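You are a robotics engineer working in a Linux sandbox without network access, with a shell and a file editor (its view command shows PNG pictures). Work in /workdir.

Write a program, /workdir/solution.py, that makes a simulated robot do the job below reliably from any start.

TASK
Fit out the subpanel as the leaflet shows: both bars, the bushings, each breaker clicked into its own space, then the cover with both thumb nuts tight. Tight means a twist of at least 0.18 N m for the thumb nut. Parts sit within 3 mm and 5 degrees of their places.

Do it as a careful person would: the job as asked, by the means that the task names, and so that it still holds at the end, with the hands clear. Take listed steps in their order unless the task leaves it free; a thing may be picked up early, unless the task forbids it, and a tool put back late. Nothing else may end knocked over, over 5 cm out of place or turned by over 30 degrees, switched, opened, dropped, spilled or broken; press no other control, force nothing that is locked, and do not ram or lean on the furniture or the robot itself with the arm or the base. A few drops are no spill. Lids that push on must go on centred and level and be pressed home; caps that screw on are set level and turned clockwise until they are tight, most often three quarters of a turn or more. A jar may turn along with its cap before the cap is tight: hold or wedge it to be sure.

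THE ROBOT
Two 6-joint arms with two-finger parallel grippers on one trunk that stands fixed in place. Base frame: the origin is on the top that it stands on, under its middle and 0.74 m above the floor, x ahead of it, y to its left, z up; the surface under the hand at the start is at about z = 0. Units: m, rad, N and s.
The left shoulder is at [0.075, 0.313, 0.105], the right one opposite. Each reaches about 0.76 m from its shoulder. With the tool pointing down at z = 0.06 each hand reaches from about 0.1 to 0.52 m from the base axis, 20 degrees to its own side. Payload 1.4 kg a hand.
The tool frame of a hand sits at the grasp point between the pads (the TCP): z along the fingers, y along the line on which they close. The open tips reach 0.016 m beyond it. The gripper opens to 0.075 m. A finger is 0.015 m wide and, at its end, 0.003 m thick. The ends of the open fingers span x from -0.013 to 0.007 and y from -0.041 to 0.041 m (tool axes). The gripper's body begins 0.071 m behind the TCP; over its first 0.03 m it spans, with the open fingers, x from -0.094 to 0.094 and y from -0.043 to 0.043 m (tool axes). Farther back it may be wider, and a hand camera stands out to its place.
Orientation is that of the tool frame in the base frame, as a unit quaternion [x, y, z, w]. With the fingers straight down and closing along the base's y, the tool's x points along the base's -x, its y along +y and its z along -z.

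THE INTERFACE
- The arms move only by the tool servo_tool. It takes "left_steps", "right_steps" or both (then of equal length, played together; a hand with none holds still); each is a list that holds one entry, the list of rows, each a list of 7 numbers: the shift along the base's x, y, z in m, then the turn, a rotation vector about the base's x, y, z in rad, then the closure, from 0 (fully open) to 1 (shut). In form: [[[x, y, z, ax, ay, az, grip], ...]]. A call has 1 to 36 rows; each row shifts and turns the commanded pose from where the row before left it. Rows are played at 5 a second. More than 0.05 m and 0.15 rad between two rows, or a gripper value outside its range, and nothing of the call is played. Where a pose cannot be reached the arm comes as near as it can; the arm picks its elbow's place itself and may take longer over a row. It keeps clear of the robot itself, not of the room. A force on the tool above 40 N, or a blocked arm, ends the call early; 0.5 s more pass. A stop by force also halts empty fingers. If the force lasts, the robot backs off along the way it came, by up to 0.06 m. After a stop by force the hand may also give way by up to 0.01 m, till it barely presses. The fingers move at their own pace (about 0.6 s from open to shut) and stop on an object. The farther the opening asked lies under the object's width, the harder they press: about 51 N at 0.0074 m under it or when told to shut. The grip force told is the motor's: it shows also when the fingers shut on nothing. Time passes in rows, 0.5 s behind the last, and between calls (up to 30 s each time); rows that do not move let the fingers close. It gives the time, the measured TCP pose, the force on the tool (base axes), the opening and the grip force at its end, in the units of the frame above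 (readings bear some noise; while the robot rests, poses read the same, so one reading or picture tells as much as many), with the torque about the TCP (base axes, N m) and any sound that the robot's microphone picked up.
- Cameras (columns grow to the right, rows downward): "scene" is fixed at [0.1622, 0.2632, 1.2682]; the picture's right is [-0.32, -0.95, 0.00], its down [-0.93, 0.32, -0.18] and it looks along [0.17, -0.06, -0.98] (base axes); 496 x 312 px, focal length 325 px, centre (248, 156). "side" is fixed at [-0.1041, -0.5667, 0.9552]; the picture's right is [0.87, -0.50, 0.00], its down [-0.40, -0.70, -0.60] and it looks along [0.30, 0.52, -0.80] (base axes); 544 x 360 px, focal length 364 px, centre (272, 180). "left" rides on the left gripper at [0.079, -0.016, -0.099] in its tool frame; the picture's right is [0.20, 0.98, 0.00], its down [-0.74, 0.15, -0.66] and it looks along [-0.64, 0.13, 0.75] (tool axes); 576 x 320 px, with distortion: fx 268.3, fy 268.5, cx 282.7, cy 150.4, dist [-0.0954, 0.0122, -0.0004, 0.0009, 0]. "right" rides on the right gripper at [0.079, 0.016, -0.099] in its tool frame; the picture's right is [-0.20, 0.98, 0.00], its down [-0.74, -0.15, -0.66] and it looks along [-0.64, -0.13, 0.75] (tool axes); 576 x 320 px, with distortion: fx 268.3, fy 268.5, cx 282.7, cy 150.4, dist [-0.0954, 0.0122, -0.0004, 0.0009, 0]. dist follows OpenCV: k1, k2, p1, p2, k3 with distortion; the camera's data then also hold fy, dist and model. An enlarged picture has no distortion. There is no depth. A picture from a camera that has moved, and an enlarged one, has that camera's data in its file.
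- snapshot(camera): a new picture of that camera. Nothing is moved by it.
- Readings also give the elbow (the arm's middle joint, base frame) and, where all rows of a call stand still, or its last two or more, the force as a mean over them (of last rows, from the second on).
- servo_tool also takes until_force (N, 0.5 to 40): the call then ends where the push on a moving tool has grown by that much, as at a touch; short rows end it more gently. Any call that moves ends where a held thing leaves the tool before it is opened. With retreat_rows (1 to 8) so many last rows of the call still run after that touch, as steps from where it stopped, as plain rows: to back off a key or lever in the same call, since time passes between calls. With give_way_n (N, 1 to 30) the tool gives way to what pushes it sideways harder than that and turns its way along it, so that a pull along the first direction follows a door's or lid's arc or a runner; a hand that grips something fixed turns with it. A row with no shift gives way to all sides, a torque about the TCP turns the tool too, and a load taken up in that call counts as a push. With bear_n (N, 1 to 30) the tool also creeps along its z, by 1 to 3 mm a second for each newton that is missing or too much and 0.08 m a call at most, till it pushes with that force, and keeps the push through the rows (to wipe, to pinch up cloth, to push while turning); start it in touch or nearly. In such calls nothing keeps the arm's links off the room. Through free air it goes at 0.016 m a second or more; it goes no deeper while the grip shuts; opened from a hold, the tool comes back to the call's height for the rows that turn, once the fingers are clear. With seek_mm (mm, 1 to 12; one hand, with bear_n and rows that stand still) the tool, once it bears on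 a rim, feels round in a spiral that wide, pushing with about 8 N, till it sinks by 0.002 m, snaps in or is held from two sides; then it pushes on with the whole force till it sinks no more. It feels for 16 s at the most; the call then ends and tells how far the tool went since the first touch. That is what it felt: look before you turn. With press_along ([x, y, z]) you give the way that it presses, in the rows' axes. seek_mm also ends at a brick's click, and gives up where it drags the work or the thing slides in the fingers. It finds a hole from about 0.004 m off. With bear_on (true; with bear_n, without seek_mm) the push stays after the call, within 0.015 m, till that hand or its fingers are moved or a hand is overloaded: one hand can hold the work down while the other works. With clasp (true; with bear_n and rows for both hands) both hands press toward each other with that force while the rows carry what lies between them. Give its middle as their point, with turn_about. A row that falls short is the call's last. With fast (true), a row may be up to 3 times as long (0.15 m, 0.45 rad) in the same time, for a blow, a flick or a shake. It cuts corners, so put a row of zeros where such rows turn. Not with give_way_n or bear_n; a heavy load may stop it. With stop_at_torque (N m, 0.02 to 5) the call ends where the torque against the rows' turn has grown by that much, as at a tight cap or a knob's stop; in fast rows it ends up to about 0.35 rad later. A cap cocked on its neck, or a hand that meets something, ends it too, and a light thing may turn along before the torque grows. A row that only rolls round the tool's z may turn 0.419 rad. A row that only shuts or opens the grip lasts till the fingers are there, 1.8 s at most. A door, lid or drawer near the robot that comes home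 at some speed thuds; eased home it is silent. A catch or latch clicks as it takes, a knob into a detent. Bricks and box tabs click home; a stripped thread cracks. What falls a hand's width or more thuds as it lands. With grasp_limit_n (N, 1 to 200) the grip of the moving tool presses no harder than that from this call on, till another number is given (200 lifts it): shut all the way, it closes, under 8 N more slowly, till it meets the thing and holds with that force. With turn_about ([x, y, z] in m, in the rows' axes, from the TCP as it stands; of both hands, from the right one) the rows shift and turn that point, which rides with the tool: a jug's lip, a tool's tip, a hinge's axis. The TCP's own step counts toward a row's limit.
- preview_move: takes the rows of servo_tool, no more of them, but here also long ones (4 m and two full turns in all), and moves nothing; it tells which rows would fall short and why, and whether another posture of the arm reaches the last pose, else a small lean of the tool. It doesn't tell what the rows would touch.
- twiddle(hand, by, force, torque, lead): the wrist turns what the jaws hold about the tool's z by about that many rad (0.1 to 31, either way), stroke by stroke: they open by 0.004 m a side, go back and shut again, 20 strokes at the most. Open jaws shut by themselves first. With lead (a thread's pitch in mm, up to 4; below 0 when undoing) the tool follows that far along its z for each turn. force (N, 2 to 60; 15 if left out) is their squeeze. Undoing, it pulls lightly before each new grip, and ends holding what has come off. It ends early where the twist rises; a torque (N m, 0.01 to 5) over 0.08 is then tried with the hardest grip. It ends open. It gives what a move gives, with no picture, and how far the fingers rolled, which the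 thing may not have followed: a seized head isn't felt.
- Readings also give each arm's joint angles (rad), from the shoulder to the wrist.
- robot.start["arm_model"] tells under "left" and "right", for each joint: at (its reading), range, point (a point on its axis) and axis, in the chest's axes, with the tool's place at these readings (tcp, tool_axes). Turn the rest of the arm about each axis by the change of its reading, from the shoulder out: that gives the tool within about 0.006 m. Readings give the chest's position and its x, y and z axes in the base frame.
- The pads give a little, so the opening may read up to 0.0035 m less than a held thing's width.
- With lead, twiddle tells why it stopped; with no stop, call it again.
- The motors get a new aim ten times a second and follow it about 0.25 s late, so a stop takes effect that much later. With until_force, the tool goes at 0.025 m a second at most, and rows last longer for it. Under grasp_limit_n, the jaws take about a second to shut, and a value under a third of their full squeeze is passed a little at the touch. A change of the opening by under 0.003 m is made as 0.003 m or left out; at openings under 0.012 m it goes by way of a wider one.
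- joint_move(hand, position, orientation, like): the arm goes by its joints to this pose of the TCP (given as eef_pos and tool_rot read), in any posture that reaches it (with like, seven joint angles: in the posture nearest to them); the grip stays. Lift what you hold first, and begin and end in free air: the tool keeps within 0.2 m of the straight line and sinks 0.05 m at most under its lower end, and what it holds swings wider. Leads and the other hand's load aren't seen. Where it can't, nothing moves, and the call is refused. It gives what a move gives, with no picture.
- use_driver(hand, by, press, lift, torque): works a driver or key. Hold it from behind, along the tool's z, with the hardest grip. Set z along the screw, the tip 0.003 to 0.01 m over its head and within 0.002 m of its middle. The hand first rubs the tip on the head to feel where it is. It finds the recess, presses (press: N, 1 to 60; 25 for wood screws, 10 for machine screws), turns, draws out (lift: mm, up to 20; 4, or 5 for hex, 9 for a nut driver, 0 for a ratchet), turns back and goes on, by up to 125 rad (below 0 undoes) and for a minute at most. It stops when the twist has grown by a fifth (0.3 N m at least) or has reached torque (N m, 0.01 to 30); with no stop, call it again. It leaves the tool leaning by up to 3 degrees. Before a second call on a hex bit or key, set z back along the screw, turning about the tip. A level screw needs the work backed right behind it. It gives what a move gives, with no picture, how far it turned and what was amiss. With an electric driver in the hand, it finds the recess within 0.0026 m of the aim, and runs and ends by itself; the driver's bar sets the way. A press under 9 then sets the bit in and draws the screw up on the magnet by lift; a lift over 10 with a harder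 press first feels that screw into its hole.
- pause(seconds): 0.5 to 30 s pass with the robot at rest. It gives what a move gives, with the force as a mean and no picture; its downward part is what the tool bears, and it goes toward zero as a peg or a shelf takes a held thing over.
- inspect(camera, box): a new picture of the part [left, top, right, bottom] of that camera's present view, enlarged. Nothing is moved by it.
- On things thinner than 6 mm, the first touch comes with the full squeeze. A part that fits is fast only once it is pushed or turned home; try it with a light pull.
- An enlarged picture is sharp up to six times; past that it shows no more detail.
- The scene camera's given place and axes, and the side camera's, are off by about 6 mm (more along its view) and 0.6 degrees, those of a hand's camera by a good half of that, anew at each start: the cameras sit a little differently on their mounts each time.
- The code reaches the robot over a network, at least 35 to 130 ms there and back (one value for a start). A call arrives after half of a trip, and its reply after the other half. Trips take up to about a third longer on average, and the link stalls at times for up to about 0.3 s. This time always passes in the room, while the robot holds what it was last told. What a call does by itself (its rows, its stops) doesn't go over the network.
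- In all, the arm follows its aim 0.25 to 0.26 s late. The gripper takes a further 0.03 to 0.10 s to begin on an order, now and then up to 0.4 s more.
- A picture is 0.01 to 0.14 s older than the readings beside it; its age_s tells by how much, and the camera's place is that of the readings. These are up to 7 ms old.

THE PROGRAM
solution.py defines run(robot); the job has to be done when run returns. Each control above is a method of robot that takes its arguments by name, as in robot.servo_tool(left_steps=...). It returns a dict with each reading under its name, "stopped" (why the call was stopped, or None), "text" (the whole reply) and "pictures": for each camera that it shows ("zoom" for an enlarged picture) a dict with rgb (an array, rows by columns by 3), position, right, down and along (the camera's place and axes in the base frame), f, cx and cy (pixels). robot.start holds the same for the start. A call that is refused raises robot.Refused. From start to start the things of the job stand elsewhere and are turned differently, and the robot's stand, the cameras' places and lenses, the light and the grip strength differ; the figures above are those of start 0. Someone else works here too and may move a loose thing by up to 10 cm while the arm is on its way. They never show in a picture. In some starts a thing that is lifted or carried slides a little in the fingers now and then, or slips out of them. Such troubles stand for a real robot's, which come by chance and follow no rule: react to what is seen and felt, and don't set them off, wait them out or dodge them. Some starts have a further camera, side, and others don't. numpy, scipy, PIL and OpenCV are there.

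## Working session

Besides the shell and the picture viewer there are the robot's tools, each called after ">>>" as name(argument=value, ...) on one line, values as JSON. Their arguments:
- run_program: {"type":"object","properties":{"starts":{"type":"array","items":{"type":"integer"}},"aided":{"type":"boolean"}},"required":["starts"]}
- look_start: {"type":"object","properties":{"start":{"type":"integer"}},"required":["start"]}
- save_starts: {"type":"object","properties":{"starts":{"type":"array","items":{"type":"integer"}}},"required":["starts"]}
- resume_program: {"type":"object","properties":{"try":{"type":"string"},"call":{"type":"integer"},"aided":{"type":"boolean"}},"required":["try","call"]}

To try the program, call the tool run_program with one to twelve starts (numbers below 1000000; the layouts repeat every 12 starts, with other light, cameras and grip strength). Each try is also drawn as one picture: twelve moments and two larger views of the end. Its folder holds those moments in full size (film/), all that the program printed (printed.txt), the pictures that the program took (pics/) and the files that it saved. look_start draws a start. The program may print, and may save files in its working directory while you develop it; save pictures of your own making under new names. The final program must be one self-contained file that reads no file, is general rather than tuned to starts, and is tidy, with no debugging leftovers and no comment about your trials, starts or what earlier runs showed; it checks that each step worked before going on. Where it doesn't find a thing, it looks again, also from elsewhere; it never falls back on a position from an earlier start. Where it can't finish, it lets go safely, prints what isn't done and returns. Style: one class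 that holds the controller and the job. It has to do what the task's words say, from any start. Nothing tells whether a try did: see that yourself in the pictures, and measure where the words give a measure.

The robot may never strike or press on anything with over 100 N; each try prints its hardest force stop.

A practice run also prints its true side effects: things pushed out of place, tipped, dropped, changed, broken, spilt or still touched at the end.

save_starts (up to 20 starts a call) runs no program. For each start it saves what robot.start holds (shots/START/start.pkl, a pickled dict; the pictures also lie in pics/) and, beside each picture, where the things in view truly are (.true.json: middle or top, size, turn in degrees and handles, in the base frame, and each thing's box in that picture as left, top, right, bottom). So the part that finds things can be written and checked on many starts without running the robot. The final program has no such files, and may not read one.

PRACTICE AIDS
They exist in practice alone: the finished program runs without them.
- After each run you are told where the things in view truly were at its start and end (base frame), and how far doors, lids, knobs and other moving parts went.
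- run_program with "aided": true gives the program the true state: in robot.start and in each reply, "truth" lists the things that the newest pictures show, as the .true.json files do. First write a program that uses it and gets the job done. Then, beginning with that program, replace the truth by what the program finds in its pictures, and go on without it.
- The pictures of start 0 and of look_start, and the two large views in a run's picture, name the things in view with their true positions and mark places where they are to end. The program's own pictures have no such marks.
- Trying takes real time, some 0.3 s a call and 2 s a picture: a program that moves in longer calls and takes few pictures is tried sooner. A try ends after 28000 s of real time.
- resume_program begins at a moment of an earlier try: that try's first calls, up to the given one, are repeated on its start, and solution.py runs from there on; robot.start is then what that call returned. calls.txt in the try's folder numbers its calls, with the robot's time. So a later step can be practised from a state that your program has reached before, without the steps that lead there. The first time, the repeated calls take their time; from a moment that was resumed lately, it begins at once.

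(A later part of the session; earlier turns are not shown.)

```bash
cd /workdir/dev; export OMP_NUM_THREADS=1 OPENBLAS_NUM_THREADS=1; python3 mk.py harness full; wc -l ../src/*.py; cat ../src/f_sense.py
```

```text
   182 ../src/a_base.py
   217 ../src/b_shapes.py
   179 ../src/c_view.py
   385 ../src/d_find.py
   356 ../src/e_body.py
   326 ../src/f_sense.py
   416 ../src/g_move.py
   621 ../src/h_job.py
  2682 total


# ---------------------------------------------------------------- the controller and the job

BREAKERS = ["orange", "yellow", "white", "blue", "yellow", "yellow", "white"]
STOCK = {"box": 1, "leaflet": 1, "cover": 1, "carton": 1, **{c + " breaker": BREAKERS.count(c) for c in BREAKERS},
         "bushing": 3, "ground bar": 1, "neutral bar": 1, "nut": 2}
SEARCHES = [["box"], ["cover"], ["carton"], [name for name in STOCK if "breaker" in name],
            ["bushing"], ["ground bar"], ["neutral bar"], ["nut"]]
BYSTANDERS = {"leaflet": 15 * MM, "carton": 8 * MM}
TIPS, DIRECTIONS = (0, 12, -12, 24, -24), rz(np.arange(0, 360, 15))[:, :3, 0]
LIFT, HOVER, STROKE, CELL = 0.022, 0.045, 0.022, 0.004
TABLE_CORNER, TABLE_CELLS = np.array([-0.15, -1.05]), (240, 525)


class Fitter:
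    """Holds what is known of the arms, the cameras and the things in one Kalman filter, and does the job.

    A step that goes wrong raises RuntimeError; the job then looks round and tries it anew.
    """

    def __init__(self, robot):
        start = robot.start
        self.robot, self.things, self.box, self.banned, self.hints = robot, [], None, [], []
        self.busy, self.troubled, self.snapped, self.backdrop, self.rng = False, False, False, None, np.random.default_rng(0)
        self.x, self.P = np.zeros(0), np.zeros((0, 0))
        self.slats, self.to_slats = np.zeros(TABLE_CELLS, np.uint8), np.ones(TABLE_CELLS)
        self.arms = [NS(name=hand, plate=pose(np.add(start["chest position"], start["arm_model"][hand]["point"][0]) * [1, 1, 0]),
                        slot=self.allot(ARM_GUESS, ARM_DOUBT), q=None, held=None, opening=OPEN, astray=False) for hand in HANDS]
        for a in self.arms:
            self.anchor(a)
        self.scene = NS(name="scene", slot=self.allot(np.zeros(6), spread(5, 5, 10, 0.6, 0.6, 0.6)))
        self.read(start)
        for source in [self.scene, *self.arms]:
            v = view(start["pictures"][source.name])
            source.size, source.f, source.c = np.array(v.blind.shape[::-1]), v.f, v.c
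            source.lens = v.T if source is self.scene else inv(source.read) @ v.T

    # ------------------------------------------------------------ what is known

    def allot(self, mean, doubt):
        slot = slice(len(self.x), len(self.x) + len(mean))
        self.x, self.P = np.r_[self.x, mean], np.pad(self.P, (0, len(mean)))
        self.P[slot, slot] = doubt
        return slot

    def fade(self, slot, keep, doubt):
        """Keep only a share of what is known of some numbers, and add doubt."""
        self.x[slot] *= keep
        self.P[slot] *= keep
        self.P[:, slot] *= keep
        self.P[slot, slot] += doubt

    def learn(self, H, off, doubt):
        """Take in a measurement that is off by so much from what was expected, give or take a covariance."""
        gain = self.P @ H.T @ inv(doubt)
        self.x += gain @ off
        self.P -= gain @ H @ self.P
        self.P = (self.P + self.P.T) / 2
        for t in self.things:
            t.T = about(apply(t.T, t.kind.shape.centre), self.x[t.slot]) @ t.T
            self.x[t.slot] = 0
        for a in self.arms:
            a.base = a.plate @ twist(self.x[a.slot][BASE])

    def anchor(self, a):
        """Take in that the readings are right to some millimetres over the table in front of an arm."""
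        for ahead in (0.19, 0.39):
            read, H = a.plate @ pose([ahead, 0, 0.03]) @ DOWN, np.zeros((3, len(self.x)))
            q = inverse(a.plate, read)[0]
            H[:, a.slot] = rates(lambda learnt: true_tool(a.plate, q, learnt)[:3, 3], self.x[a.slot])
            self.learn(H, (read - true_tool(a.plate, q, self.x[a.slot]))[:3, 3], H @ self.P @ H.T + (4 * MM) ** 2 * np.eye(3))

    def read(self, reply):
        self.reply = reply
        self.snapped |= "snap" in reply.get("text", "").partition("heard:")[2].split("\n")[0]
        for a in self.arms:
            self.note_pose(a, pose(reply[a.name + "_eef_pos"], Rotation.from_quat(reply[a.name + "_tool_rot"]).as_matrix()))
            a.gap, a.force = reply[a.name + "_finger_gap"], np.array(reply[a.name + "_wrist_force"])

    def note_pose(self, a, read):
        q = inverse(a.plate, read)[0]
        keep = 1 if a.q is None else np.exp(-norm(q - a.q) / 0.8)
        self.fade(slice(a.slot.start + LOCAL.start, a.slot.start + LOCAL.stop), keep, (1 - keep ** 2) * LOCAL_SPREAD)
        a.read, a.q = read, q

    def posture(self, a):
        """The angles at which the joints truly stand."""
        return a.q + bend(a.plate, a.q, self.x[a.slot])

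    @staticmethod
    def skeleton(a, q):
        """The frames of an arm's links; what was learnt about its base only holds from the forearm on."""
        return links(a.plate, q)[:3] + links(a.base, q)[3:]

    def tool(self, a):
        return true_tool(a.plate, a.q, self.x[a.slot])

    def eye(self, source, learnt=None):
        learnt = self.x[source.slot] if learnt is None else learnt
        if source is self.scene:
            return source.lens @ twist(learnt)
        return true_tool(source.plate, source.q, learnt) @ source.lens @ twist(learnt[MOUNT])

    def frame(self, parent):
        """A thing's pose is kept in the frame of what bears it: the table (None), the box or an arm."""
        return np.eye(4) if parent is None else self.box.T if parent is self.box else self.tool(parent)

    def place_of(self, thing):
        return self.frame(thing.parent) @ thing.T

    def on_table(self, k, T):
        """Whether a pose is that of a thing that lies flat outside the box."""
        return lies_flat(k, T) and (self.box is None or (np.abs(apply(inv(self.box.T) @ T, k.shape.centre)[:2]) > (0.095, 0.145)).any())

    def hand_over(self, thing, parent, place, doubt):
        """Note that something else bears a thing now; the doubt is in that one's axes."""
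        thing.parent, thing.T, thing.flat = parent, inv(self.frame(parent)) @ place, parent is None and self.on_table(thing.kind, place)
        self.fade(thing.slot, 0, doubt)
        for a in self.arms:
            a.held = thing if parent is a else None if a.held is thing else a.held
            self.x[a.slot][LOAD] = MASS.get(a.held.kind.family, 0.02) if a.held else 0

    def lose(self, thing):
        """Note that a thing is no longer where it was; it can only be seen again there if it lies on the table."""
        if not thing.flat:
            self.hand_over(thing, None, settled(thing.kind, self.place_of(thing)), lying_spread(thing.kind, 8, 8))
        thing.lost = True

    def loosen(self, thing, doubt):
        """Allow for a held thing having shifted and turned about the fingers' pads."""
        L = lever(apply(thing.T, thing.kind.shape.centre) - [0, 0, 0.01])
        self.fade(thing.slot, 1, L @ doubt @ L.T)

    def loose(self):
        return [t for t in self.things if t.parent is None and t is not self.box]

    # ------------------------------------------------------------ looking

    def shot(self, source, box):
        return self.robot.inspect(camera=source.name, box=[float(b) for b in box])["pictures"]["zoom"]

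    def picture(self, source, around=None):
        """A picture with the robot masked out. A hand's camera can zoom in round some points."""
        if source is self.scene:
            tiles = [[self.shot(source, np.r_[source.size * (i, j), source.size * (i + 1, j + 1)] / 3)
                      for i in range(3)] for j in range(3)]
            v = view({**tiles[0][0], "rgb": stitched([[tile["rgb"] for tile in row] for row in tiles])})
        else:
            low, size = np.zeros(2), source.size
            if around is not None:
                uv = pixels(NS(T=self.eye(source), f=source.f, c=source.c), around).clip(0, size)
                finest = source.f / norm(around.mean(0) - self.eye(source)[:3, 3]) / 3300
                size = size * ((np.ptp(uv, axis=0) + 24) / size).max().clip(min(finest, 1), 1)
                low = ((uv.min(0) + uv.max(0) - size) / 2).clip(0, source.size - size)
            v = view(self.shot(source, np.r_[low, low + size]))
            self.note_pose(source, v.T @ inv(source.lens))
        v.source, v.T = source, self.eye(source)
        v.rates = rates(lambda learnt: untwist(self.eye(source, learnt) @ inv(v.T)), self.x[source.slot])
        bodies = TRUNK + [apply(a.plate, FOOT.corners) for a in self.arms]
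        for a in self.arms:
            parts = arm_bodies(self.skeleton(a, self.posture(a)), a.name, a.gap)
            bodies += parts[:3] if a is source else parts
        blot(v, bodies, 0 if source is not self.scene else 5 if self.busy else 16)
        if source is not self.scene:
            blot(v, [apply(self.tool(source), body) for body in hand_bodies(source.name, source.gap)[:-2]], int(v.f / 90))
        return v

    def covering(self, v, thing):
        """The shapes and places of the things that may hide part of one in a picture."""
        def outline(t):
            uv = pixels(v, apply(self.place_of(t), t.kind.shape.corners))
            return uv.min(0), uv.max(0)
        low, high = outline(thing)
        return [(t.kind.shape, self.place_of(t)) for t in self.things if t is not thing and not t.lost
                and (outline(t)[0] < high).all() and (outline(t)[1] > low).all()]

    def sensitivity(self, v, thing):
        """How a thing's pose, as a picture shows it, depends on all that the filter holds."""
        centre, H = apply(self.place_of(thing), thing.kind.shape.centre), np.zeros((6, len(self.x)))
        H[:, v.source.slot] = -lever(centre) @ v.rates
        if thing.parent is v.source:
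            H[:, v.source.slot][:, np.r_[:MOUNT.start, LOAD]] = 0
        elif thing.parent is not None and thing.parent is self.box:
            H[:, self.box.slot] = lever(centre - apply(self.box.T, self.box.kind.shape.centre))
        H[:, thing.slot] = np.kron(np.eye(2), self.frame(thing.parent)[:3, :3])
        return H

    def observe(self, v, thing):
        """Find a thing near where it is expected and learn from it. True if it is there, None if it is out of sight."""
        k, place, H, others = thing.kind, self.place_of(thing), self.sensitivity(v, thing), self.covering(v, thing)
        doubt = H @ self.P @ H.T + spread(*[0.2] * 6)
        found = track(v, k, place, doubt, others)
        found.seen = None if found.count < 25 else found.match > 0.3
        if v.odds is not None and thing.flat and thing is not self.box:
            found.verdict = verdict = judge(v, k, found.T, others)
            found.seen = True if plausible(verdict, -0.4) else False if verdict.shown > 0.6 else None
            if found.seen and verdict.score < CERTAIN and verdict.shown > 0.6:
                found.seen = judge(v, k, polish(v, k, found.T, 12, 12).T, others).score < verdict.score + 0.25
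        if found.seen and k.cap and thing.parent is not self.box:
            thing.votes = min(thing.votes + toggle_vote(v, k.shape, found.T, others), 1.2)
            if thing.votes < 0:
                thing.T, thing.votes = thing.T @ rz(180), 1 - thing.votes
                return self.observe(v, thing)
        if found.seen:
            noise = inv(found.info + inv(spread(*[300] * 6)))
            off = (np.eye(6) + noise @ inv(4 * doubt)) @ apart(k.shape, found.T, place)
            noise = noise * (1 + found.count / 150) + spread(*[0.15] * 6)
            found.surprise = off @ np.linalg.solve(doubt + noise, off)
            self.learn(H, off, (doubt + noise) * max(1, found.surprise / 20))
            v.T = self.eye(v.source)
        return found

    def tell_from_twins(self, v, thing):
        """See in a close picture whether a small part is turned over in a way that hardly shows. Tells whether it is."""
        k, place, H, others = thing.kind, self.place_of(thing), self.sensitivity(v, thing), self.covering(v, thing)
        if k.cap or k.name == "cover":
            return False
        doubt = H @ self.P @ H.T + spread(0.5, 0.5, 0.5, 0.6, 0.6, 0.6)
        found = track(v, k, place, doubt, others)
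        twins = [settled(k, found.T @ twin) if thing.flat else found.T @ twin for twin in k.twins]
        scores = np.array([f.count * (f.match - 0.4) for f in (track(v, k, T, doubt, others) for T in twins)])
        least = max(found.count * (found.match - 0.32), 10)
        if k.family == "bar":
            scores += [300 * marks_vote(v, found.T @ twin, others) for twin in k.twins]
            least += 300 * marks_vote(v, found.T, others) + 150
        if scores.max() < least:
            return False
        thing.T = thing.T @ inv(found.T) @ twins[scores.argmax()]
        return True

    def check(self, v, first=()):
        """Go over the things that a picture should show well. Those that it doesn't show count as lost."""
        read_colours(v)
        for thing in [self.box] * (self.box is not None) + list(first) + [t for t in self.loose() if t not in first]:
            centre = apply(thing.T, thing.kind.shape.centre)
            large = v.f * thing.kind.size / norm(centre - v.T[:3, 3]) > (12 if v.source is self.scene else 20)
            if large and (thing.flat or not thing.lost) and thing.kind.name not in BYSTANDERS and apply(inv(v.T), centre)[2] > 0.03:
                seen = self.observe(v, thing).seen
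                if seen:
                    thing.lost = False
                elif seen is not None and thing is not self.box:
                    self.lose(thing)

    def missing(self, name):
        return STOCK[name] - sum(t.kind.name == name and not t.lost for t in self.things)

    def search(self, v):
        """Look in a checked picture for the things that are missing. Doubtful finds are kept as hints."""
        rest = NS(**{**vars(v), "blind": v.blind.copy(), "odds": v.odds.copy(), "strokes": {}})
        close, doubtful = v.source is not self.scene, []
        for found in find_leaflet(v) if self.missing("leaflet") and not close else ():
            self.adopt(v, found)
        for thing in self.things:
            if not thing.lost:
                blot(rest, [apply(self.place_of(thing), solid) for solid in thing.kind.shape.solids],
                     12 if thing.kind.name == "leaflet" else 2)
        for names in SEARCHES:
            kinds, rest.T = [KINDS[name] for name in names if self.missing(name)], v.T
            if kinds:
                certain, others = find(rest, kinds, sum(map(self.missing, names)), self.troubled,
                                       CERTAIN_NEAR if close or kinds[0].size >= 0.1 else CERTAIN)
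                doubtful += others
                for found in certain:
                    if self.missing(found.kind.name):
                        self.adopt(v, found)
        hints = self.hints + [NS(kind=f.kind, T=f.T, score=f.score + 0.2 * close, close=close, visited=close)
                              for f in doubtful if self.missing(f.kind.name) and plausible(judge(rest, f.kind, f.T))]
        self.hints = []
        for hint in sorted(hints, key=lambda h: (not h.visited, -h.score)):
            if self.missing(hint.kind.name) and all(h.kind is not hint.kind or distance(h.T, hint.T)[0] > 0.04 for h in self.hints):
                self.hints.append(hint)
        if not close:
            self.map_slats(rest)

    def adopt(self, v, found):
        """Take note of a loose thing that was found."""
        k, flat = found.kind, self.on_table(found.kind, found.T)
        lost = sorted((t for t in self.things if t.lost and t.kind is k), key=lambda t: distance(t.T, found.T)[0])
        self.things = [t for t in self.things if t not in lost[:1]]
        thing = NS(slot=self.allot(np.zeros(6), lying_spread(k, 15, 7) if flat else spread(*[2.5] * 6)), kind=k, parent=None,
                   lost=False, flat=flat, votes=0.0, T=settled(k, found.T) if flat and k.name != "cover" else found.T)
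        self.things.append(thing)
        if k.name == "box":
            self.box = thing
        if v is not None and k.name not in BYSTANDERS:
            self.observe(v, thing)
        return thing

    def silhouettes(self, v):
        """The pixels of a scene picture that show the robot or a small loose thing."""
        mask = v.blind.copy()
        for thing in [t for t in self.loose() if not t.lost and t.kind.size < 0.1]:
            paint(mask, v, apply(thing.T, thing.kind.shape.corners))
        return cv2.dilate(mask, np.ones((9, 9), np.uint8)) > 0

    def note_backdrop(self, v):
        """Keep how the room looks from above without the small loose things."""
        self.backdrop = np.where(self.silhouettes(v)[..., None], np.nan if self.backdrop is None else self.backdrop, v.grey)

    def novelties(self, v, k, near):
        """How clearly each pixel of a scene picture shows something new, and the patches that could be a thing lost near a point."""
        change = v.grey - self.backdrop
        change = norm(change - np.nanmedian(change[::4, ::4], axis=(0, 1)), axis=2)
        novel = np.nan_to_num(np.clip(change / np.nanmedian(change[::4, ::4]) / 3 - 1, 0, 1), nan=0.6) * (v.odds[-1] > 0) * ~self.silhouettes(v)
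        mask = cv2.morphologyEx((novel > 0.7).astype(np.uint8), cv2.MORPH_OPEN, np.ones((2, 2), np.uint8))
        count, labels = cv2.connectedComponents(cv2.dilate(mask, np.ones((9, 9), np.uint8)))
        areas = np.bincount(labels[mask > 0], minlength=count) / (k.shape.area.sum() / 4 * (v.f / v.T[2, 3]) ** 2)
        ranked = []
        for i in np.flatnonzero(areas > 0.08):
            patch = np.argwhere((labels == i) & (mask > 0))[:, ::-1]
            place = on_level(v, patch.mean(0), 0.0)
            if -0.15 < place[0] < 0.85:
                ranked.append((abs(np.log(areas[i])) + norm(place - near) / 0.15, patch))
        return novel, [patch for _, patch in sorted(ranked, key=lambda pair: pair[0])]

    def map_slats(self, v):
        """Note where the cover's wooden stand lies, or may lie hidden under it."""
        for cover in [t for t in self.loose() if t.kind.name == "cover" and not t.lost and not self.slats.any()]:
            cells = np.stack(np.meshgrid(*map(np.arange, TABLE_CELLS), indexing="ij"), -1) * CELL + TABLE_CORNER
            points = np.dstack([cells, np.full(TABLE_CELLS, 0.008)])
            local = np.abs(apply(inv(cover.T), points))
            brown = lookup(v.odds, COLOURS.index("brown"), pixels(v, points)) > 0.3
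            brown = cv2.morphologyEx(brown.astype(np.uint8), cv2.MORPH_OPEN, np.ones((2, 2), np.uint8))
            self.slats = (brown & (norm(local, axis=2) < 0.35) | (local[..., :2] < (0.097, 0.147)).all(-1)).astype(np.uint8)
            self.to_slats = cv2.distanceTransform(1 - self.slats, cv2.DIST_L2, 5) * CELL
```

```bash
cd /workdir/dev; cat ../src/h_job.py
```

```text
    # ------------------------------------------------------------ getting to know the room

    def look(self, source, first=()):
        v = self.picture(source)
        self.check(v, first)
        if source is self.scene or self.lacking(STOCK):
            self.search(v)
        return v

    def lacking(self, names):
        """Whether a thing was lost from its place, or one of these kinds is still to be found."""
        return any(t.lost for t in self.things) or any(self.missing(name) for name in names if name != "carton")

    def survey(self, names):
        """Look over the table from above, with the arms out of the way, until these kinds are found."""
        for swing in [None] * (not self.busy) + [1.9, 0.6, 2.45, -0.3]:
            for a in self.arms if swing is not None else ():
                if not a.held and np.abs(self.posture(a) - self.parking(a, swing)).max() > 0.05:
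                    self.travel(a, self.parking(a, swing), alone=True)
            v = self.look(self.scene)
            if swing == 1.9 and not any(a.held for a in self.arms):
                if not self.lacking(names):
                    self.note_backdrop(v)
                elif self.backdrop is not None:
                    self.trace(v, KINDS[names[0]])
            if not self.lacking(names) or swing == 1.9 and self.box is not None and not self.busy:
                break

    def trace(self, v, k):
        """Look for a thing that has fallen where a scene picture shows something new, from several sides."""
        novel, patches = self.novelties(v, k, self.last_seen(k.name))
        best = NS(score=0.35)
        for patch in patches[:3]:
            if self.missing(k.name) and best.score < 0.8:
                views = [v] + self.look_over(on_level(v, patch.mean(0), 0.03), 3)
                if self.missing(k.name) and len(views) > 1:
                    v.T, shapes = self.eye(self.scene), [(t.kind.shape, self.place_of(t)) for t in self.things if not t.lost]
                    for each in views:
                        weigh_pixels(each, shapes, novel if each is v else None)
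                    best = max(best, locate(views, shapes, k, patch, self.rng), key=lambda found: found.score)
        if self.missing(k.name) and best.score > 0.35:
            self.adopt(None, best)

    def last_seen(self, name):
        """Where on the table a thing of a kind was lost, or else the box stands."""
        return next((t for t in self.things if t.lost and t.kind.name == name), self.box).T[:3, 3] * [1, 1, 0]

    def viewpoints(self, a, point, above=0.15):
        """Postures with plenty of room, from which a hand's camera sees a point some way (rad) above the fingers."""
        azimuth, rng = np.arctan2(*(point - a.base[:3, 3])[1::-1]), np.random.default_rng(1)
        Q = rng.uniform([azimuth - 0.9, -0.5, 0.9, 0.2, -0.8, -1.9], [azimuth + 0.9, 0.9, 2.2, 1.36, 0.8, 1.9], (30000, 6))
        x, y, z = apply(inv(forward(a.base, Q) @ a.lens), point[None])[:, 0].T
        Q = Q[(z > 0.2) & (z < 0.38) & (np.abs(x / z) < 0.35) & (np.abs(y / z + above) < 0.15 - (above - 0.15) / 4)
              & (np.abs(Q[:, 0] - 0.45 * np.sign(a.plate[1, 3])) < 1.95)][:200]
        if not len(Q):
            return Q
        room, lowest = self.room(a, Q, OPEN, beside=self.parking(self.other(a)), most=0.05)
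        return Q[(room > 0.04) & (lowest > 0.12)]

    def calibrate(self, a, count):
        """Look at the box from very different postures, to learn where the hand and its camera truly are."""
        Q, used = self.viewpoints(a, apply(self.box.T, self.box.kind.shape.centre)), []
        for n in range(count):
            far = np.min([norm((Q - q) * [1, 1.5, 1.5, 1.5, 1.5, 0.7], axis=1) for q in used], 0) if used else np.zeros(len(Q))
            used.append(Q[(far - 0.2 * np.abs(Q - self.posture(a)).max(1)).argmax()])
            self.travel(a, used[-1])
            self.look(a) if n > 1 else self.check(self.picture(a))

    def look_over(self, point, count=1):
        """Pictures of a point from above, and from some other sides, by the nearer free hand's camera."""
        for a in sorted(self.arms, key=lambda a: abs(norm(point - a.base[:3, 3]) - 0.38) + 0.1 * (norm(a.q - self.parking(a)) < 0.3)):
            Q, views = self.viewpoints(a, point, 0.3), []
            if len(Q) and not a.held:
                rays = (forward(a.base, Q) @ a.lens)[:, :3, 3] - point
                costs, rays = 2 * norm(rays, axis=1), rays / norm(rays, axis=1)[:, None]
                for _ in range(count):
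                    i = (costs - 2 * rays[:, 2] + 0.15 * np.abs(Q - self.posture(a)).max(1)).argmin()
                    costs += 2 * np.maximum(0.6 - norm(rays - rays[i], axis=1), 0)
                    self.travel(a, Q[i], OPEN)
                    views.append(self.look(a))
                return views
        return []

    def follow_hints(self, names):
        """Take a close look where things of these kinds may be, as long as they are missing."""
        for hint in sorted(self.hints, key=lambda h: -h.score)[:8]:
            if hint.kind.name in names and hint.kind.name not in BYSTANDERS and self.missing(hint.kind.name) and not hint.visited:
                hint.visited = True
                self.look_over(hint.T[:3, 3])

    def sweep(self, name):
        """Go over the table with the hands' cameras, from where a thing was last seen, until one of a kind is found."""
        start = self.last_seen(name)
        points = [p for p in grid(1600, 170) + start if -0.15 < p[0] < 0.72 and abs(p[1] - self.box.T[1, 3]) < 0.75]
        for point in sorted(points, key=lambda p: norm(p - start)):
            if not self.at_hand(name):
                self.look_over(point)
        hints = [hint for hint in self.hints if hint.kind.name == name and hint.close]
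        if hints and not self.at_hand(name):
            self.hints.remove(hints[0])
            self.adopt(None, hints[0])

    def at_hand(self, name):
        """The things of a kind that are still to be fitted and whose places are known; those in the box go first."""
        things = [t for t in self.things if t.kind.name == name and not t.lost and t.parent is not self.box]
        return [t for t in things if t.parent is None and not t.flat] or things

    # ------------------------------------------------------------ taking and putting down

    def hover(self, a, T, opening=None):
        self.travel(a, self.over(a, T, HOVER, a.gap if opening is None else opening), opening, onward=[self.nearest(a, T)])

    def rise(self, a, height=HOVER):
        T = self.tool(a)
        top = forward(a.base, self.over(a, T, height, a.gap))
        if norm(top[:3, 3] - T[:3, 3] - height * way_out(T)) > 5 * MM:
            self.settle(a, forward(a.base, self.nearest(a, shifted(T, 0.8 * LIFT * way_out(T)))), 5 * MM)
        self.settle(a, top, 5 * MM, speed=0.08)

    def corners_of(self, thing, grow=0.0):
        s = thing.kind.shape
        return apply(self.place_of(thing), s.corners + grow * np.sign(s.corners - s.centre))

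    def as_planned(self, thing, planned):
        """Whether a thing lies about as a plan has it."""
        if thing.lost or thing not in self.things:
            raise RuntimeError(f"the {thing.kind.name} is not where it was")
        return max(np.divide(distance(thing.T, planned), (0.012, 10))) < 1

    def approach(self, a, thing, G, opening):
        """Hover over a tool pose on a thing and look. Tells whether it lies as was thought, with room for the hand.

        The pose counts as failed until the caller takes that back.
        """
        planned = thing.T
        self.banned.append((a, thing.T @ G))
        self.hover(a, thing.T @ G, opening)
        self.fade(thing.slot, 1, spread(1, 1, 0, 0, 0, 1.5))
        self.look(a, [thing])
        if self.as_planned(thing, planned) and thing.kind.name != "cover":
            v = self.picture(a, self.corners_of(thing, 0.004))
            self.tell_from_twins(v, thing)
            self.observe(v, thing)
        if not self.as_planned(thing, planned):
            self.banned.pop()
            return False
        return (np.isfinite(self.strain(a, thing, [thing.T], [NS(G=G, opening=opening)], slack=1.0, tight=not thing.flat)).all()
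                and not self.held_back(a, self.nearest(a, thing.T @ G)[None]))

    def push(self, a, T, direction, length=STROKE):
        """Lower a fingertip, or what is held, behind a thing and push it. Tells how far it should have gone."""
        self.settle(a, shifted(T, 0.008 * way_out(T)), 1.0 * MM, 3, until_force=20)
        self.settle(a, T, 1.0 * MM, 2)
        self.glide(a, shifted(T, length * direction), 0.03, until_force=15)
        gone = (self.tool(a) - T)[:3, 3] @ direction
        self.glide(a, shifted(T, (gone - 5 * MM) * direction))
        return gone - 3.5 * MM

    def drag(self, a, T, direction):
        """Set a fingertip on a thing and draw it along with a steady press. Tells how far it should have gone."""
        self.settle(a, shifted(T, 0.004 * UP), 1.0 * MM, 3)
        self.glide(a, shifted(T, -0.001 * UP), 0.015, until_force=5)
        led = 0.0
        for n in range(16):
            if led < 1.3 * STROKE and (T - self.tool(a))[2, 3] < 5 * MM:
                ahead = 3 * MM * (a.force[2] > 4 or n > 4)
                self.play(a, [shifted(a.read, ahead * direction + np.clip((a.force[2] - 7) / 3, -1.5, 1.5) * MM * UP)])
                led += ahead
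        gone = (self.tool(a) - T)[:3, 3] @ direction
        self.play(a, [shifted(a.read, 0.008 * UP)])
        return 0.7 * gone

    def follow(self, a, thing, shift):
        """Take a hand up from a thing that should have moved by some shift, and look. Tells whether it has moved."""
        before, thing.T = thing.T, shifted(thing.T, shift)
        self.fade(thing.slot, 1, lying_spread(thing.kind, 3 + 0.15 * norm(shift) / MM, 10))
        self.rise(a)
        self.look(a, [thing])
        return distance(thing.T, before)[0] > 3 * MM

    def shift(self, thing):
        """Move a thing a short way toward where it is easier to pick up. Tells whether there was a way to try it."""
        a, touch = self.plan_shift(thing)
        if touch and self.approach(a, thing, touch.G, touch.opening):
            T = thing.T @ touch.G
            self.settle(a, shifted(T, LIFT * way_out(T)), 2.5 * MM, 2, until_force=22)
            if self.follow(a, thing, (self.drag if touch.on_top else self.push)(a, T, touch.direction) * touch.direction):
                self.banned.pop()
        return touch is not None

    def poke(self, thing, bar):
        """Do the same with the end of a bar, which reaches into narrower places than the fingers."""
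        planned, costs = thing.T, self.prospects(thing)
        goals = [T for direction in DIRECTIONS[costs < costs.min() + 0.5] for T in pokes(bar.kind, thing.kind, planned, direction)
                 if self.room_round(bar, [T])[0] > MM]
        if not goals or self.plan(bar, goals, self.banned) is None:
            return False
        a, seat = self.fetch(bar.kind.name, inv(self.box.T) @ np.array(goals))
        goal = self.box.T @ seat
        self.banned.append((a, goal @ inv(a.held.T)))
        self.hover(a, goal @ inv(a.held.T))
        self.look_at_load(a)
        self.look(a, [thing])
        if self.as_planned(thing, planned):
            T, direction = shifted(goal, (thing.T - planned)[:3, 3]) @ inv(a.held.T), DIRECTIONS[(DIRECTIONS @ goal[:3, 0]).argmax()]
            self.settle(a, shifted(T, LIFT * UP), 2.5 * MM, 2, until_force=22)
            self.follow(a, thing, self.push(a, T, direction, 3 * STROKE) * direction)
        self.banned.pop()
        self.set_aside(a)
        self.look_over(thing.T[:3, 3])
        return True

    def out_of_grasp(self, thing, strain=np.inf):
        """Whether no hand can take a thing where it lies, with less than some strain."""
        return self.first_grasps(thing, self.banned)[1].min() >= strain

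    def shift_out(self):
        """Move out what lies where no hand can take it, while the box is empty and a bar can serve for that."""
        self.empty_hands()
        for thing in [t for t in self.loose() if t.kind.grasps and self.out_of_grasp(t)]:
            for _ in range(12):
                bars = [bar for bar in self.at_hand("neutral bar") if bar is not thing]
                if thing.lost or not (self.out_of_grasp(thing, 0.7) and (bars and self.poke(thing, bars[0]) or self.shift(thing))):
                    break

    def take(self, a, thing, g):
        """Pick a thing up by a grasp, unless a close look shows that it lies otherwise. Tells whether it is held as planned."""
        if not self.approach(a, thing, g.pick, g.opening):
            return False
        k, T = thing.kind, thing.T @ g.pick
        for opening in np.minimum(g.opening + np.array([16, 10, 5]) * MM, OPEN) if k.name != "cover" else ():
            q = self.nearest(a, T)[None]
            if self.room(a, q, opening, thing)[0][0] > 3 * MM and self.leeway(a, q, opening)[0] > 0.015:
                a.opening = opening
                break
        self.settle(a, shifted(T, LIFT * way_out(T)), 2.5 * MM, 2, until_force=22)
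        self.settle(a, shifted(T, 0.006 * way_out(T)), 1.5 * MM, 2, until_force=20)
        self.settle(a, T, 1.0 * MM, 2)
        self.set_fingers(a, 0.0)
        if not g.width - 0.005 < a.gap < g.opening - 0.004:
            if not thing.flat:
                self.lose(thing)
            self.let_go(a, g)
            raise RuntimeError(f"the fingers did not close on the {k.name}")
        self.hand_over(thing, a, self.tool(a) @ inv(g.G), spread(*[0.1] * 6))
        self.loosen(thing, spread(2.5, 0.3, 2.5, 1, 7, 1) if g.odd else spread(1.3, 0.2, 1.6, 0.5, 0.8, 0.5))
        thing.grasp = g
        self.banned.pop()
        self.rise(a, 0.03)
        self.look_at_load(a)
        return max(np.divide(distance(thing.T, inv(g.G)), (0.005, 4))) < 1

    def holds(self, a):
        """Whether the fingers still have their thing between them."""
        if a.held and a.gap < a.held.grasp.width - 0.005:
            self.lose(a.held)
        return a.held is not None

    def look_at_load(self, a, v=None):
        """See how the thing in a hand sits; it may have slid in the fingers, which only a close picture can settle."""
        thing, close, before = a.held, v is None, a.held.T
        if not self.holds(a):
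            raise RuntimeError(f"the {thing.kind.name} has left the fingers")
        v = self.picture(a, self.corners_of(thing, 0.008)) if close else v
        self.loosen(thing, spread(0.4, 0.05, 0.4, 0.1, 0.5, 0.1))
        if close and self.tell_from_twins(v, thing):
            self.distrust(thing)
        H, place, s = self.sensitivity(v, thing), self.place_of(thing), thing.kind.shape
        L = np.kron(np.eye(2), self.tool(a)[:3, :3]) @ lever(apply(thing.T, s.centre) - [0, 0, 0.01])
        still, slid = (track(v, thing.kind, place, H @ self.P @ H.T + spread(*[0.2] * 6) + L @ doubt @ L.T)
< truncated lines 272-324 >
...om_round(a.held, places) < 0.01)
        self.put_down(a, places[(self.releases(a, places, 0.0, self.banned)[1] + 20 * height + blocked).argmin()])

    def empty_hands(self):
        for a in self.arms:
            if a.held:
                self.set_aside(a)

    def fetch(self, name, seats):
        """Get a thing of a kind into a hand, held so that it can go into one of its seats (box frame)."""
        for _ in range(14):
            goals, held = [self.box.T @ seat for seat in seats], [a.held for a in self.arms if a.held]
            plans = [self.plan(t, goals, self.banned) for t in held or self.at_hand(name)]
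            carry = min(filter(None, plans), key=lambda c: c.cost, default=None)
            if carry is None and held:
                self.set_aside(held[0].parent)
            elif carry is None:
                if not any(self.shift(t) for t in self.at_hand(name) if self.out_of_grasp(t)):
                    self.banned.clear()
                    raise RuntimeError(f"no way was found to fetch a {name}")
            elif held or self.take(carry.arm, carry.thing, carry.grasp):
                if carry.final:
                    return carry.arm, inv(self.box.T) @ carry.place
                self.put_down(carry.arm, carry.place)
        raise RuntimeError(f"the {name} did not get into a fitting grasp")

    # ------------------------------------------------------------ fitting things into the box

    def held_at(self, a, seat, height, aside=(0, 0)):
        """The tool pose that holds a thing some height over its seat, and aside from it (mm)."""
        return self.box.T @ mm(*aside, height) @ seat @ inv(a.held.T)

    def fitted(self, name, seat):
        """The thing that was let go in a seat, if any."""
        return next((t for t in self.things if t.kind.name == name and t.parent is self.box and distance(t.seat, seat)[0] < 0.01), None)

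    def misfit(self, thing, seat):
        """How far a thing is from a seat: shift (mm, box axes) and turn (degrees)."""
        T = inv(self.box.T) @ self.place_of(thing)
        return (T[:3, 3] - seat[:3, 3]) / MM, np.degrees(rotvec(T @ inv(seat)))

    def sight(self, a):
        """See the box and the thing in the hand in one picture."""
        v = self.picture(a)
        self.observe(v, self.box)
        self.look_at_load(a, v)

    def line_up(self, a, seat, entry):
        """Bring the thing in a hand to just over where it starts to enter its seat, clear of a neighbour."""
        aside = np.array([0, -5 if a.held.kind.cap else 0])
        lowest = self.held_at(a, seat, self.held_short(a.held.kind, a.held.grasp) / MM)
        self.banned.append((a, lowest))
        self.travel(a, self.over(a, self.held_at(a, seat, entry, aside), 0.025, a.gap), onward=[self.nearest(a, lowest)])
        self.banned.pop()
        self.sight(a)
        self.settle(a, self.held_at(a, seat, entry + 7, aside / 2), 2 * MM, 2, until_force=20)
        self.settle(a, self.held_at(a, seat, entry + 3.5), 1.2 * MM, 2)

    def feel_height(self, a, error):
        """Learn from a touch that the thing in a hand is so much (mm) higher than was thought."""
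        H = np.zeros((1, len(self.x)))
        H[0, a.held.slot][:3] = self.tool(a)[2, :3]
        self.loosen(a.held, spread(1, 0, 1, 0, 0, 0))
        self.sight(a)
        self.learn(H, np.array([error * MM]), H @ self.P @ H.T + (0.7 * MM) ** 2)

    def enter(self, a, seat, entry, height):
        """Lower the thing in a hand to a height (mm) over its seat; where it catches at the entry, try a little aside."""
        for aside in NUDGES:
            self.sight(a)
            self.settle(a, self.held_at(a, seat, entry + 2.7, aside), 0.6 * MM, 4)
            for force in (8, 10):
                self.glide(a, self.held_at(a, seat, height - 1, aside), 0.015, until_force=force)
                reached = self.misfit(a.held, seat)[0][2]
                if reached < height + 2:
                    return
            if reached < entry - 6:
                return
            if a.held.kind.family in ("bar", "nut") and aside is NUDGES[0]:
                self.feel_height(a, entry - reached)
            self.settle(a, self.held_at(a, seat, entry + 3), 1.5 * MM, 3)
        self.distrust(a.held)
        raise RuntimeError(f"the {a.held.kind.name} does not go in")

    def press(self, a, force):
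        """Press straight down up to a force or a snap, and ease off again. Tells whether it snapped."""
        for _ in range(12):
            stopped = self.play(a, [shifted(a.read, -2.5 * MM * UP)])
            if stopped or self.snapped or a.force[2] > force:
                break
        for _ in range(3):
            if a.force[2] > 5:
                self.play(a, [shifted(a.read, a.force[2] / 3.2 * MM * UP)])
        return self.snapped

    def sits(self, a, thing):
        """See whether a thing that was let go sits in its seat."""
        v = self.picture(a)
        self.observe(v, self.box)
        seen = self.observe(v, thing).seen
        shift, angles = self.misfit(thing, thing.seat)
        if thing.kind.name == "nut":
            shift[2], angles[2] = shift[2] - np.clip(shift[2], -THREAD, 0), 0
        return bool(seen) and norm(shift) < 2.2 and norm(angles) < 3.5

    def push_home(self, thing):
        """Press a thing down into its seat with fingertips. Tells by which arm."""
        options = [(touch.cost + strain, a, touch) for a in self.arms
                   for touch, strain in self.best_ways(a, thing, self.box.T @ mm(z=2) @ thing.seat, touches)]
        if not options:
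            raise RuntimeError(f"there is no room to press the {thing.kind.name} home")
        _, a, touch = min(options, key=lambda option: option[0])

        def tips(height):
            return self.box.T @ mm(z=height) @ thing.seat @ touch.G

        self.banned.append((a, tips(2)))
        self.hover(a, tips(2), touch.opening)
        self.sits(a, thing)
        self.settle(a, tips(self.misfit(thing, thing.seat)[0][2] + 6), 1.5 * MM, 3, until_force=20)
        self.glide(a, tips(-1), 0.015, until_force=15)
        self.press(a, 15)
        self.hand_over(thing, self.box, self.box.T @ thing.seat, spread(0.7, 0.7, 4, 3, 3, 1))
        self.rise(a)
        return a

    def install(self, a, seat):
        """Fit the thing in a hand into its seat and let go of it."""
        thing, k = a.held, a.held.kind
        entry, short = ENTRY[k.family], self.held_short(k, thing.grasp) / MM
        self.line_up(a, seat, entry)
        self.snapped = False
        self.enter(a, seat, entry, short + (k.name == "nut"))
        if not short and k.name != "nut" and not self.press(a, 33 if k.cap else 15) and k.cap:
            self.distrust(thing)
            self.rise(a, 0.02)
            raise RuntimeError(f"the {k.name} did not click in")
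        thing.seat, thing.arm = seat, a
        self.hand_over(thing, self.box, self.box.T @ mm(z=short / 2) @ seat, spread(0.7, 0.7, 1.5 + short / 2, 1.5, 1.5, 1))
        self.let_go(a, thing.grasp)

    def make_sure(self, thing):
        """Check a thing that was just fitted, also from another side. What sits wrongly counts as loose again."""
        k, done = thing.kind, self.sits(thing.arm, thing)
        for _ in range(2):
            if not done and k.name == "bushing" and norm(self.misfit(thing, thing.seat)[0][:2]) < 3:
                done = self.sits(self.push_home(thing), thing)
        if not done and not k.cap:
            self.fade(thing.slot, 1, spread(1.5, 1.5, 1.5, 2, 2, 2))
            views = self.look_over(self.place_of(thing)[:3, 3])
            seen = views and self.observe(self.picture(views[0].source, self.corners_of(thing, 0.02)), thing).seen
            if not (seen and self.sits(views[0].source, thing)):
                self.hand_over(thing, None, self.place_of(thing), spread(*[2] * 6))
                if not seen:
                    self.lose(thing)
                raise RuntimeError(f"the {k.name} does not sit right")

    # ------------------------------------------------------------ screwing

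    def stroke(self, nut, seat, grasp):
        """The arm that can turn a nut farthest at a time, the nut's pose in mid-stroke and half the stroke (degrees)."""
        places = seat @ rz(np.arange(0, 540, 6))
        costs = np.array([self.strain(a, nut, self.box.T @ places, [grasp])[:, 0] for a in self.arms])
        for half in range(13, 2, -1):
            sums = np.lib.stride_tricks.sliding_window_view(costs, 2 * half + 1, axis=1).sum(2)
            if np.isfinite(sums.min()):
                n, i = np.unravel_index(sums.argmin(), sums.shape)
                return self.arms[n], places[i + half], 6 * half
        raise RuntimeError("there is no room to turn the nut")

    def roll(self, a, centre, grasp, to, step, **options):
        """Turn a grasp about a nut's axis to some angle, in steps (degrees). Tells why it was stopped, if it was."""
        now = np.degrees(rotvec(inv(self.box.T @ centre) @ self.tool(a) @ inv(grasp.G))[2])
        tools = self.box.T @ centre @ rz(np.linspace(now, to, int(abs(to - now) / step) + 2)) @ grasp.G
        origin, *poses = [self.reading_at(a, T) for T in tools]
        return self.play(a, poses, origin, **options)

    def screw(self, nut):
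        """Run a nut down its post with a light grip, and tighten it with the hardest one."""
        seat, grasp = mm(z=-THREAD) @ nut.seat, min(nut.kind.grasps, key=lambda g: g.fitting)
        a, centre, half = self.stroke(nut, seat, grasp)
        self.hover(a, self.box.T @ centre @ rz(half) @ grasp.G, grasp.opening)
        self.observe(self.picture(a), self.box)
        T = self.box.T @ centre @ rz(half) @ grasp.G
        self.settle(a, shifted(T, 0.022 * UP), 1.5 * MM, 3)
        self.settle(a, shifted(T, 0.003 * UP), 1.5 * MM, 2, until_force=15)
        turned, firm, hard = 0, 0, False
        while firm < 2 and turned < 10 * 360:
            self.settle(a, T, 1.5 * MM, 2)
            self.set_fingers(a, 0.0 if hard else grasp.width - 0.004)
            if hard:
                stopped = self.roll(a, centre, grasp, max(half - 64, -half), 2, stop_at_torque=0.32 if turned < 8 * 360 else 0.24)
            else:
                stopped = self.roll(a, centre, grasp, -half, 13, stop_at_torque=0.12, fast=True)
            firm = firm + 1 if hard and stopped and "torque" in stopped else 0
            turned += 60 if hard or stopped else 2 * half
            hard = bool(stopped) or turned > 6 * 360 and not hard
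            self.set_fingers(a, grasp.opening)
            self.roll(a, centre, grasp, half, 13, fast=True)
        self.hand_over(nut, self.box, self.box.T @ mm(z=1) @ seat, spread(0.5, 0.5, 3, 1, 1, 1))
        self.rise(a)
        if firm < 2 or not self.sits(a, nut) or self.misfit(nut, seat)[0][2] > 2.2:
            raise RuntimeError("the nut is not tight")

    # ------------------------------------------------------------ the job

    def recover(self):
        """Get the hands up and clear after a step has gone wrong. From now on things may lie any way up."""
        self.troubled = True
        for a in self.arms:
            if a.astray:
                self.aim_anew(a)
            if not self.holds(a) and a.gap > a.opening + 1.5 * MM:
                self.set_fingers(a, min(a.gap + 0.012, OPEN))
            room, lowest = self.room(a, self.posture(a)[None], a.gap)
            if room[0] < 0.005 or lowest[0] < 0.07:
                self.glide(a, forward(a.base, self.nearest(a, shifted(self.tool(a), 0.03 * UP))))

    def persist(self, what, work, *arguments):
        """Try a piece of work until it is done. Tells whether it was."""
        self.banned, deadline = [], self.reply["time_s"] + PATIENCE
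        for attempt in range(20):
            if self.reply["time_s"] > deadline:
                break
            try:
                if attempt:
                    self.recover()
                work(*arguments)
                return True
            except (RuntimeError, np.linalg.LinAlgError, self.robot.Refused) as trouble:
                print(f"{what}: {str(trouble)[:110]}")
        return False

    def prepare(self):
        self.survey(STOCK)
        if self.box is None:
            raise RuntimeError("the box was not found")
        near = min(self.arms, key=lambda a: abs(a.base[1, 3] - self.box.T[1, 3]))
        self.calibrate(self.other(near), 6)
        self.calibrate(near, 8)
        self.busy = True
        if self.lacking(STOCK):
            self.survey(STOCK)
            self.follow_hints(STOCK)
        self.persist("getting at the things", self.shift_out)

    def fit_out(self, name, seats):
        thing = self.fitted(name, seats[0])
        if thing is None:
            self.survey([name])
            self.follow_hints([name])
            if not self.at_hand(name):
                self.sweep(name)
            self.things = [t for t in self.things if not t.lost]
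            self.install(*self.fetch(name, seats))
        else:
            self.hover(thing.arm, self.box.T @ thing.seat @ thing.grasp.G, thing.grasp.opening)
        self.make_sure(self.fitted(name, seats[0]))
        if name == "nut":
            self.screw(self.fitted(name, seats[0]))

    def withdraw(self):
        """Put down what the hands still hold, and swing the arms clear."""
        self.empty_hands()
        for a in self.arms:
            self.travel(a, self.parking(a), alone=True)

    def work(self):
        tasks = [("finding the things", self.prepare)] + [(f"fitting the {name}", self.fit_out, name, seats) for name, seats in steps()]
        while tasks and self.persist(*tasks[0]):
            tasks.pop(0)
        self.persist("withdrawing", self.withdraw)
        print("Not done: " + ", ".join(task[0] for task in tasks) if tasks else "The subpanel is fitted out.")


ENTRY = {"bar": 10, "bushing": RIM - NOTCH_SEAT, "breaker": 11, "cover": POST_TOP - RIM, "nut": POST_TOP - RIM - 2 - THREAD}
NUDGES = [[0, 0], [0, 0], [1.2, 0], [-1.2, 0], [0, -1.2], [0, 1.2], [1.7, 1.7], [-1.7, -1.7], [1.7, -1.7], [-1.7, 1.7]]
PATIENCE = 1500
SLIDE = spread(3, 0.1, 3, 0.3, 7, 0.3)


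def steps():
    """The leaflet's steps: the kind of thing and the poses (box frame) in any of which it sits right."""
    def either_way(T):
        return [T @ rz(90), T @ rz(-90)]
    found = [("neutral bar", either_way(mm(BAR_X, BAR_Y, BAR_SEAT))), ("ground bar", either_way(mm(BAR_X, -BAR_Y, BAR_SEAT)))]
    found += [("bushing", either_way(mm(WALL_X, y, NOTCH_SEAT))) for y in NOTCHES]
    left = 4 * PITCH
    for colour in BREAKERS:
        width = PITCH * (2 if colour == "orange" else 1)
        found.append((colour + " breaker", [mm(RAIL_X, left - width / 2, RAIL_TOP)]))
        left -= width
    return found + [("cover", [mm(z=RIM)])] + [("nut", [mm(POST_X, y, RIM + 2 + THREAD) @ rz(yaw) for yaw in range(0, 360, 45)])
                                                for y in (POST_Y, -POST_Y)]


def run(robot):
    Fitter(robot).work()
```

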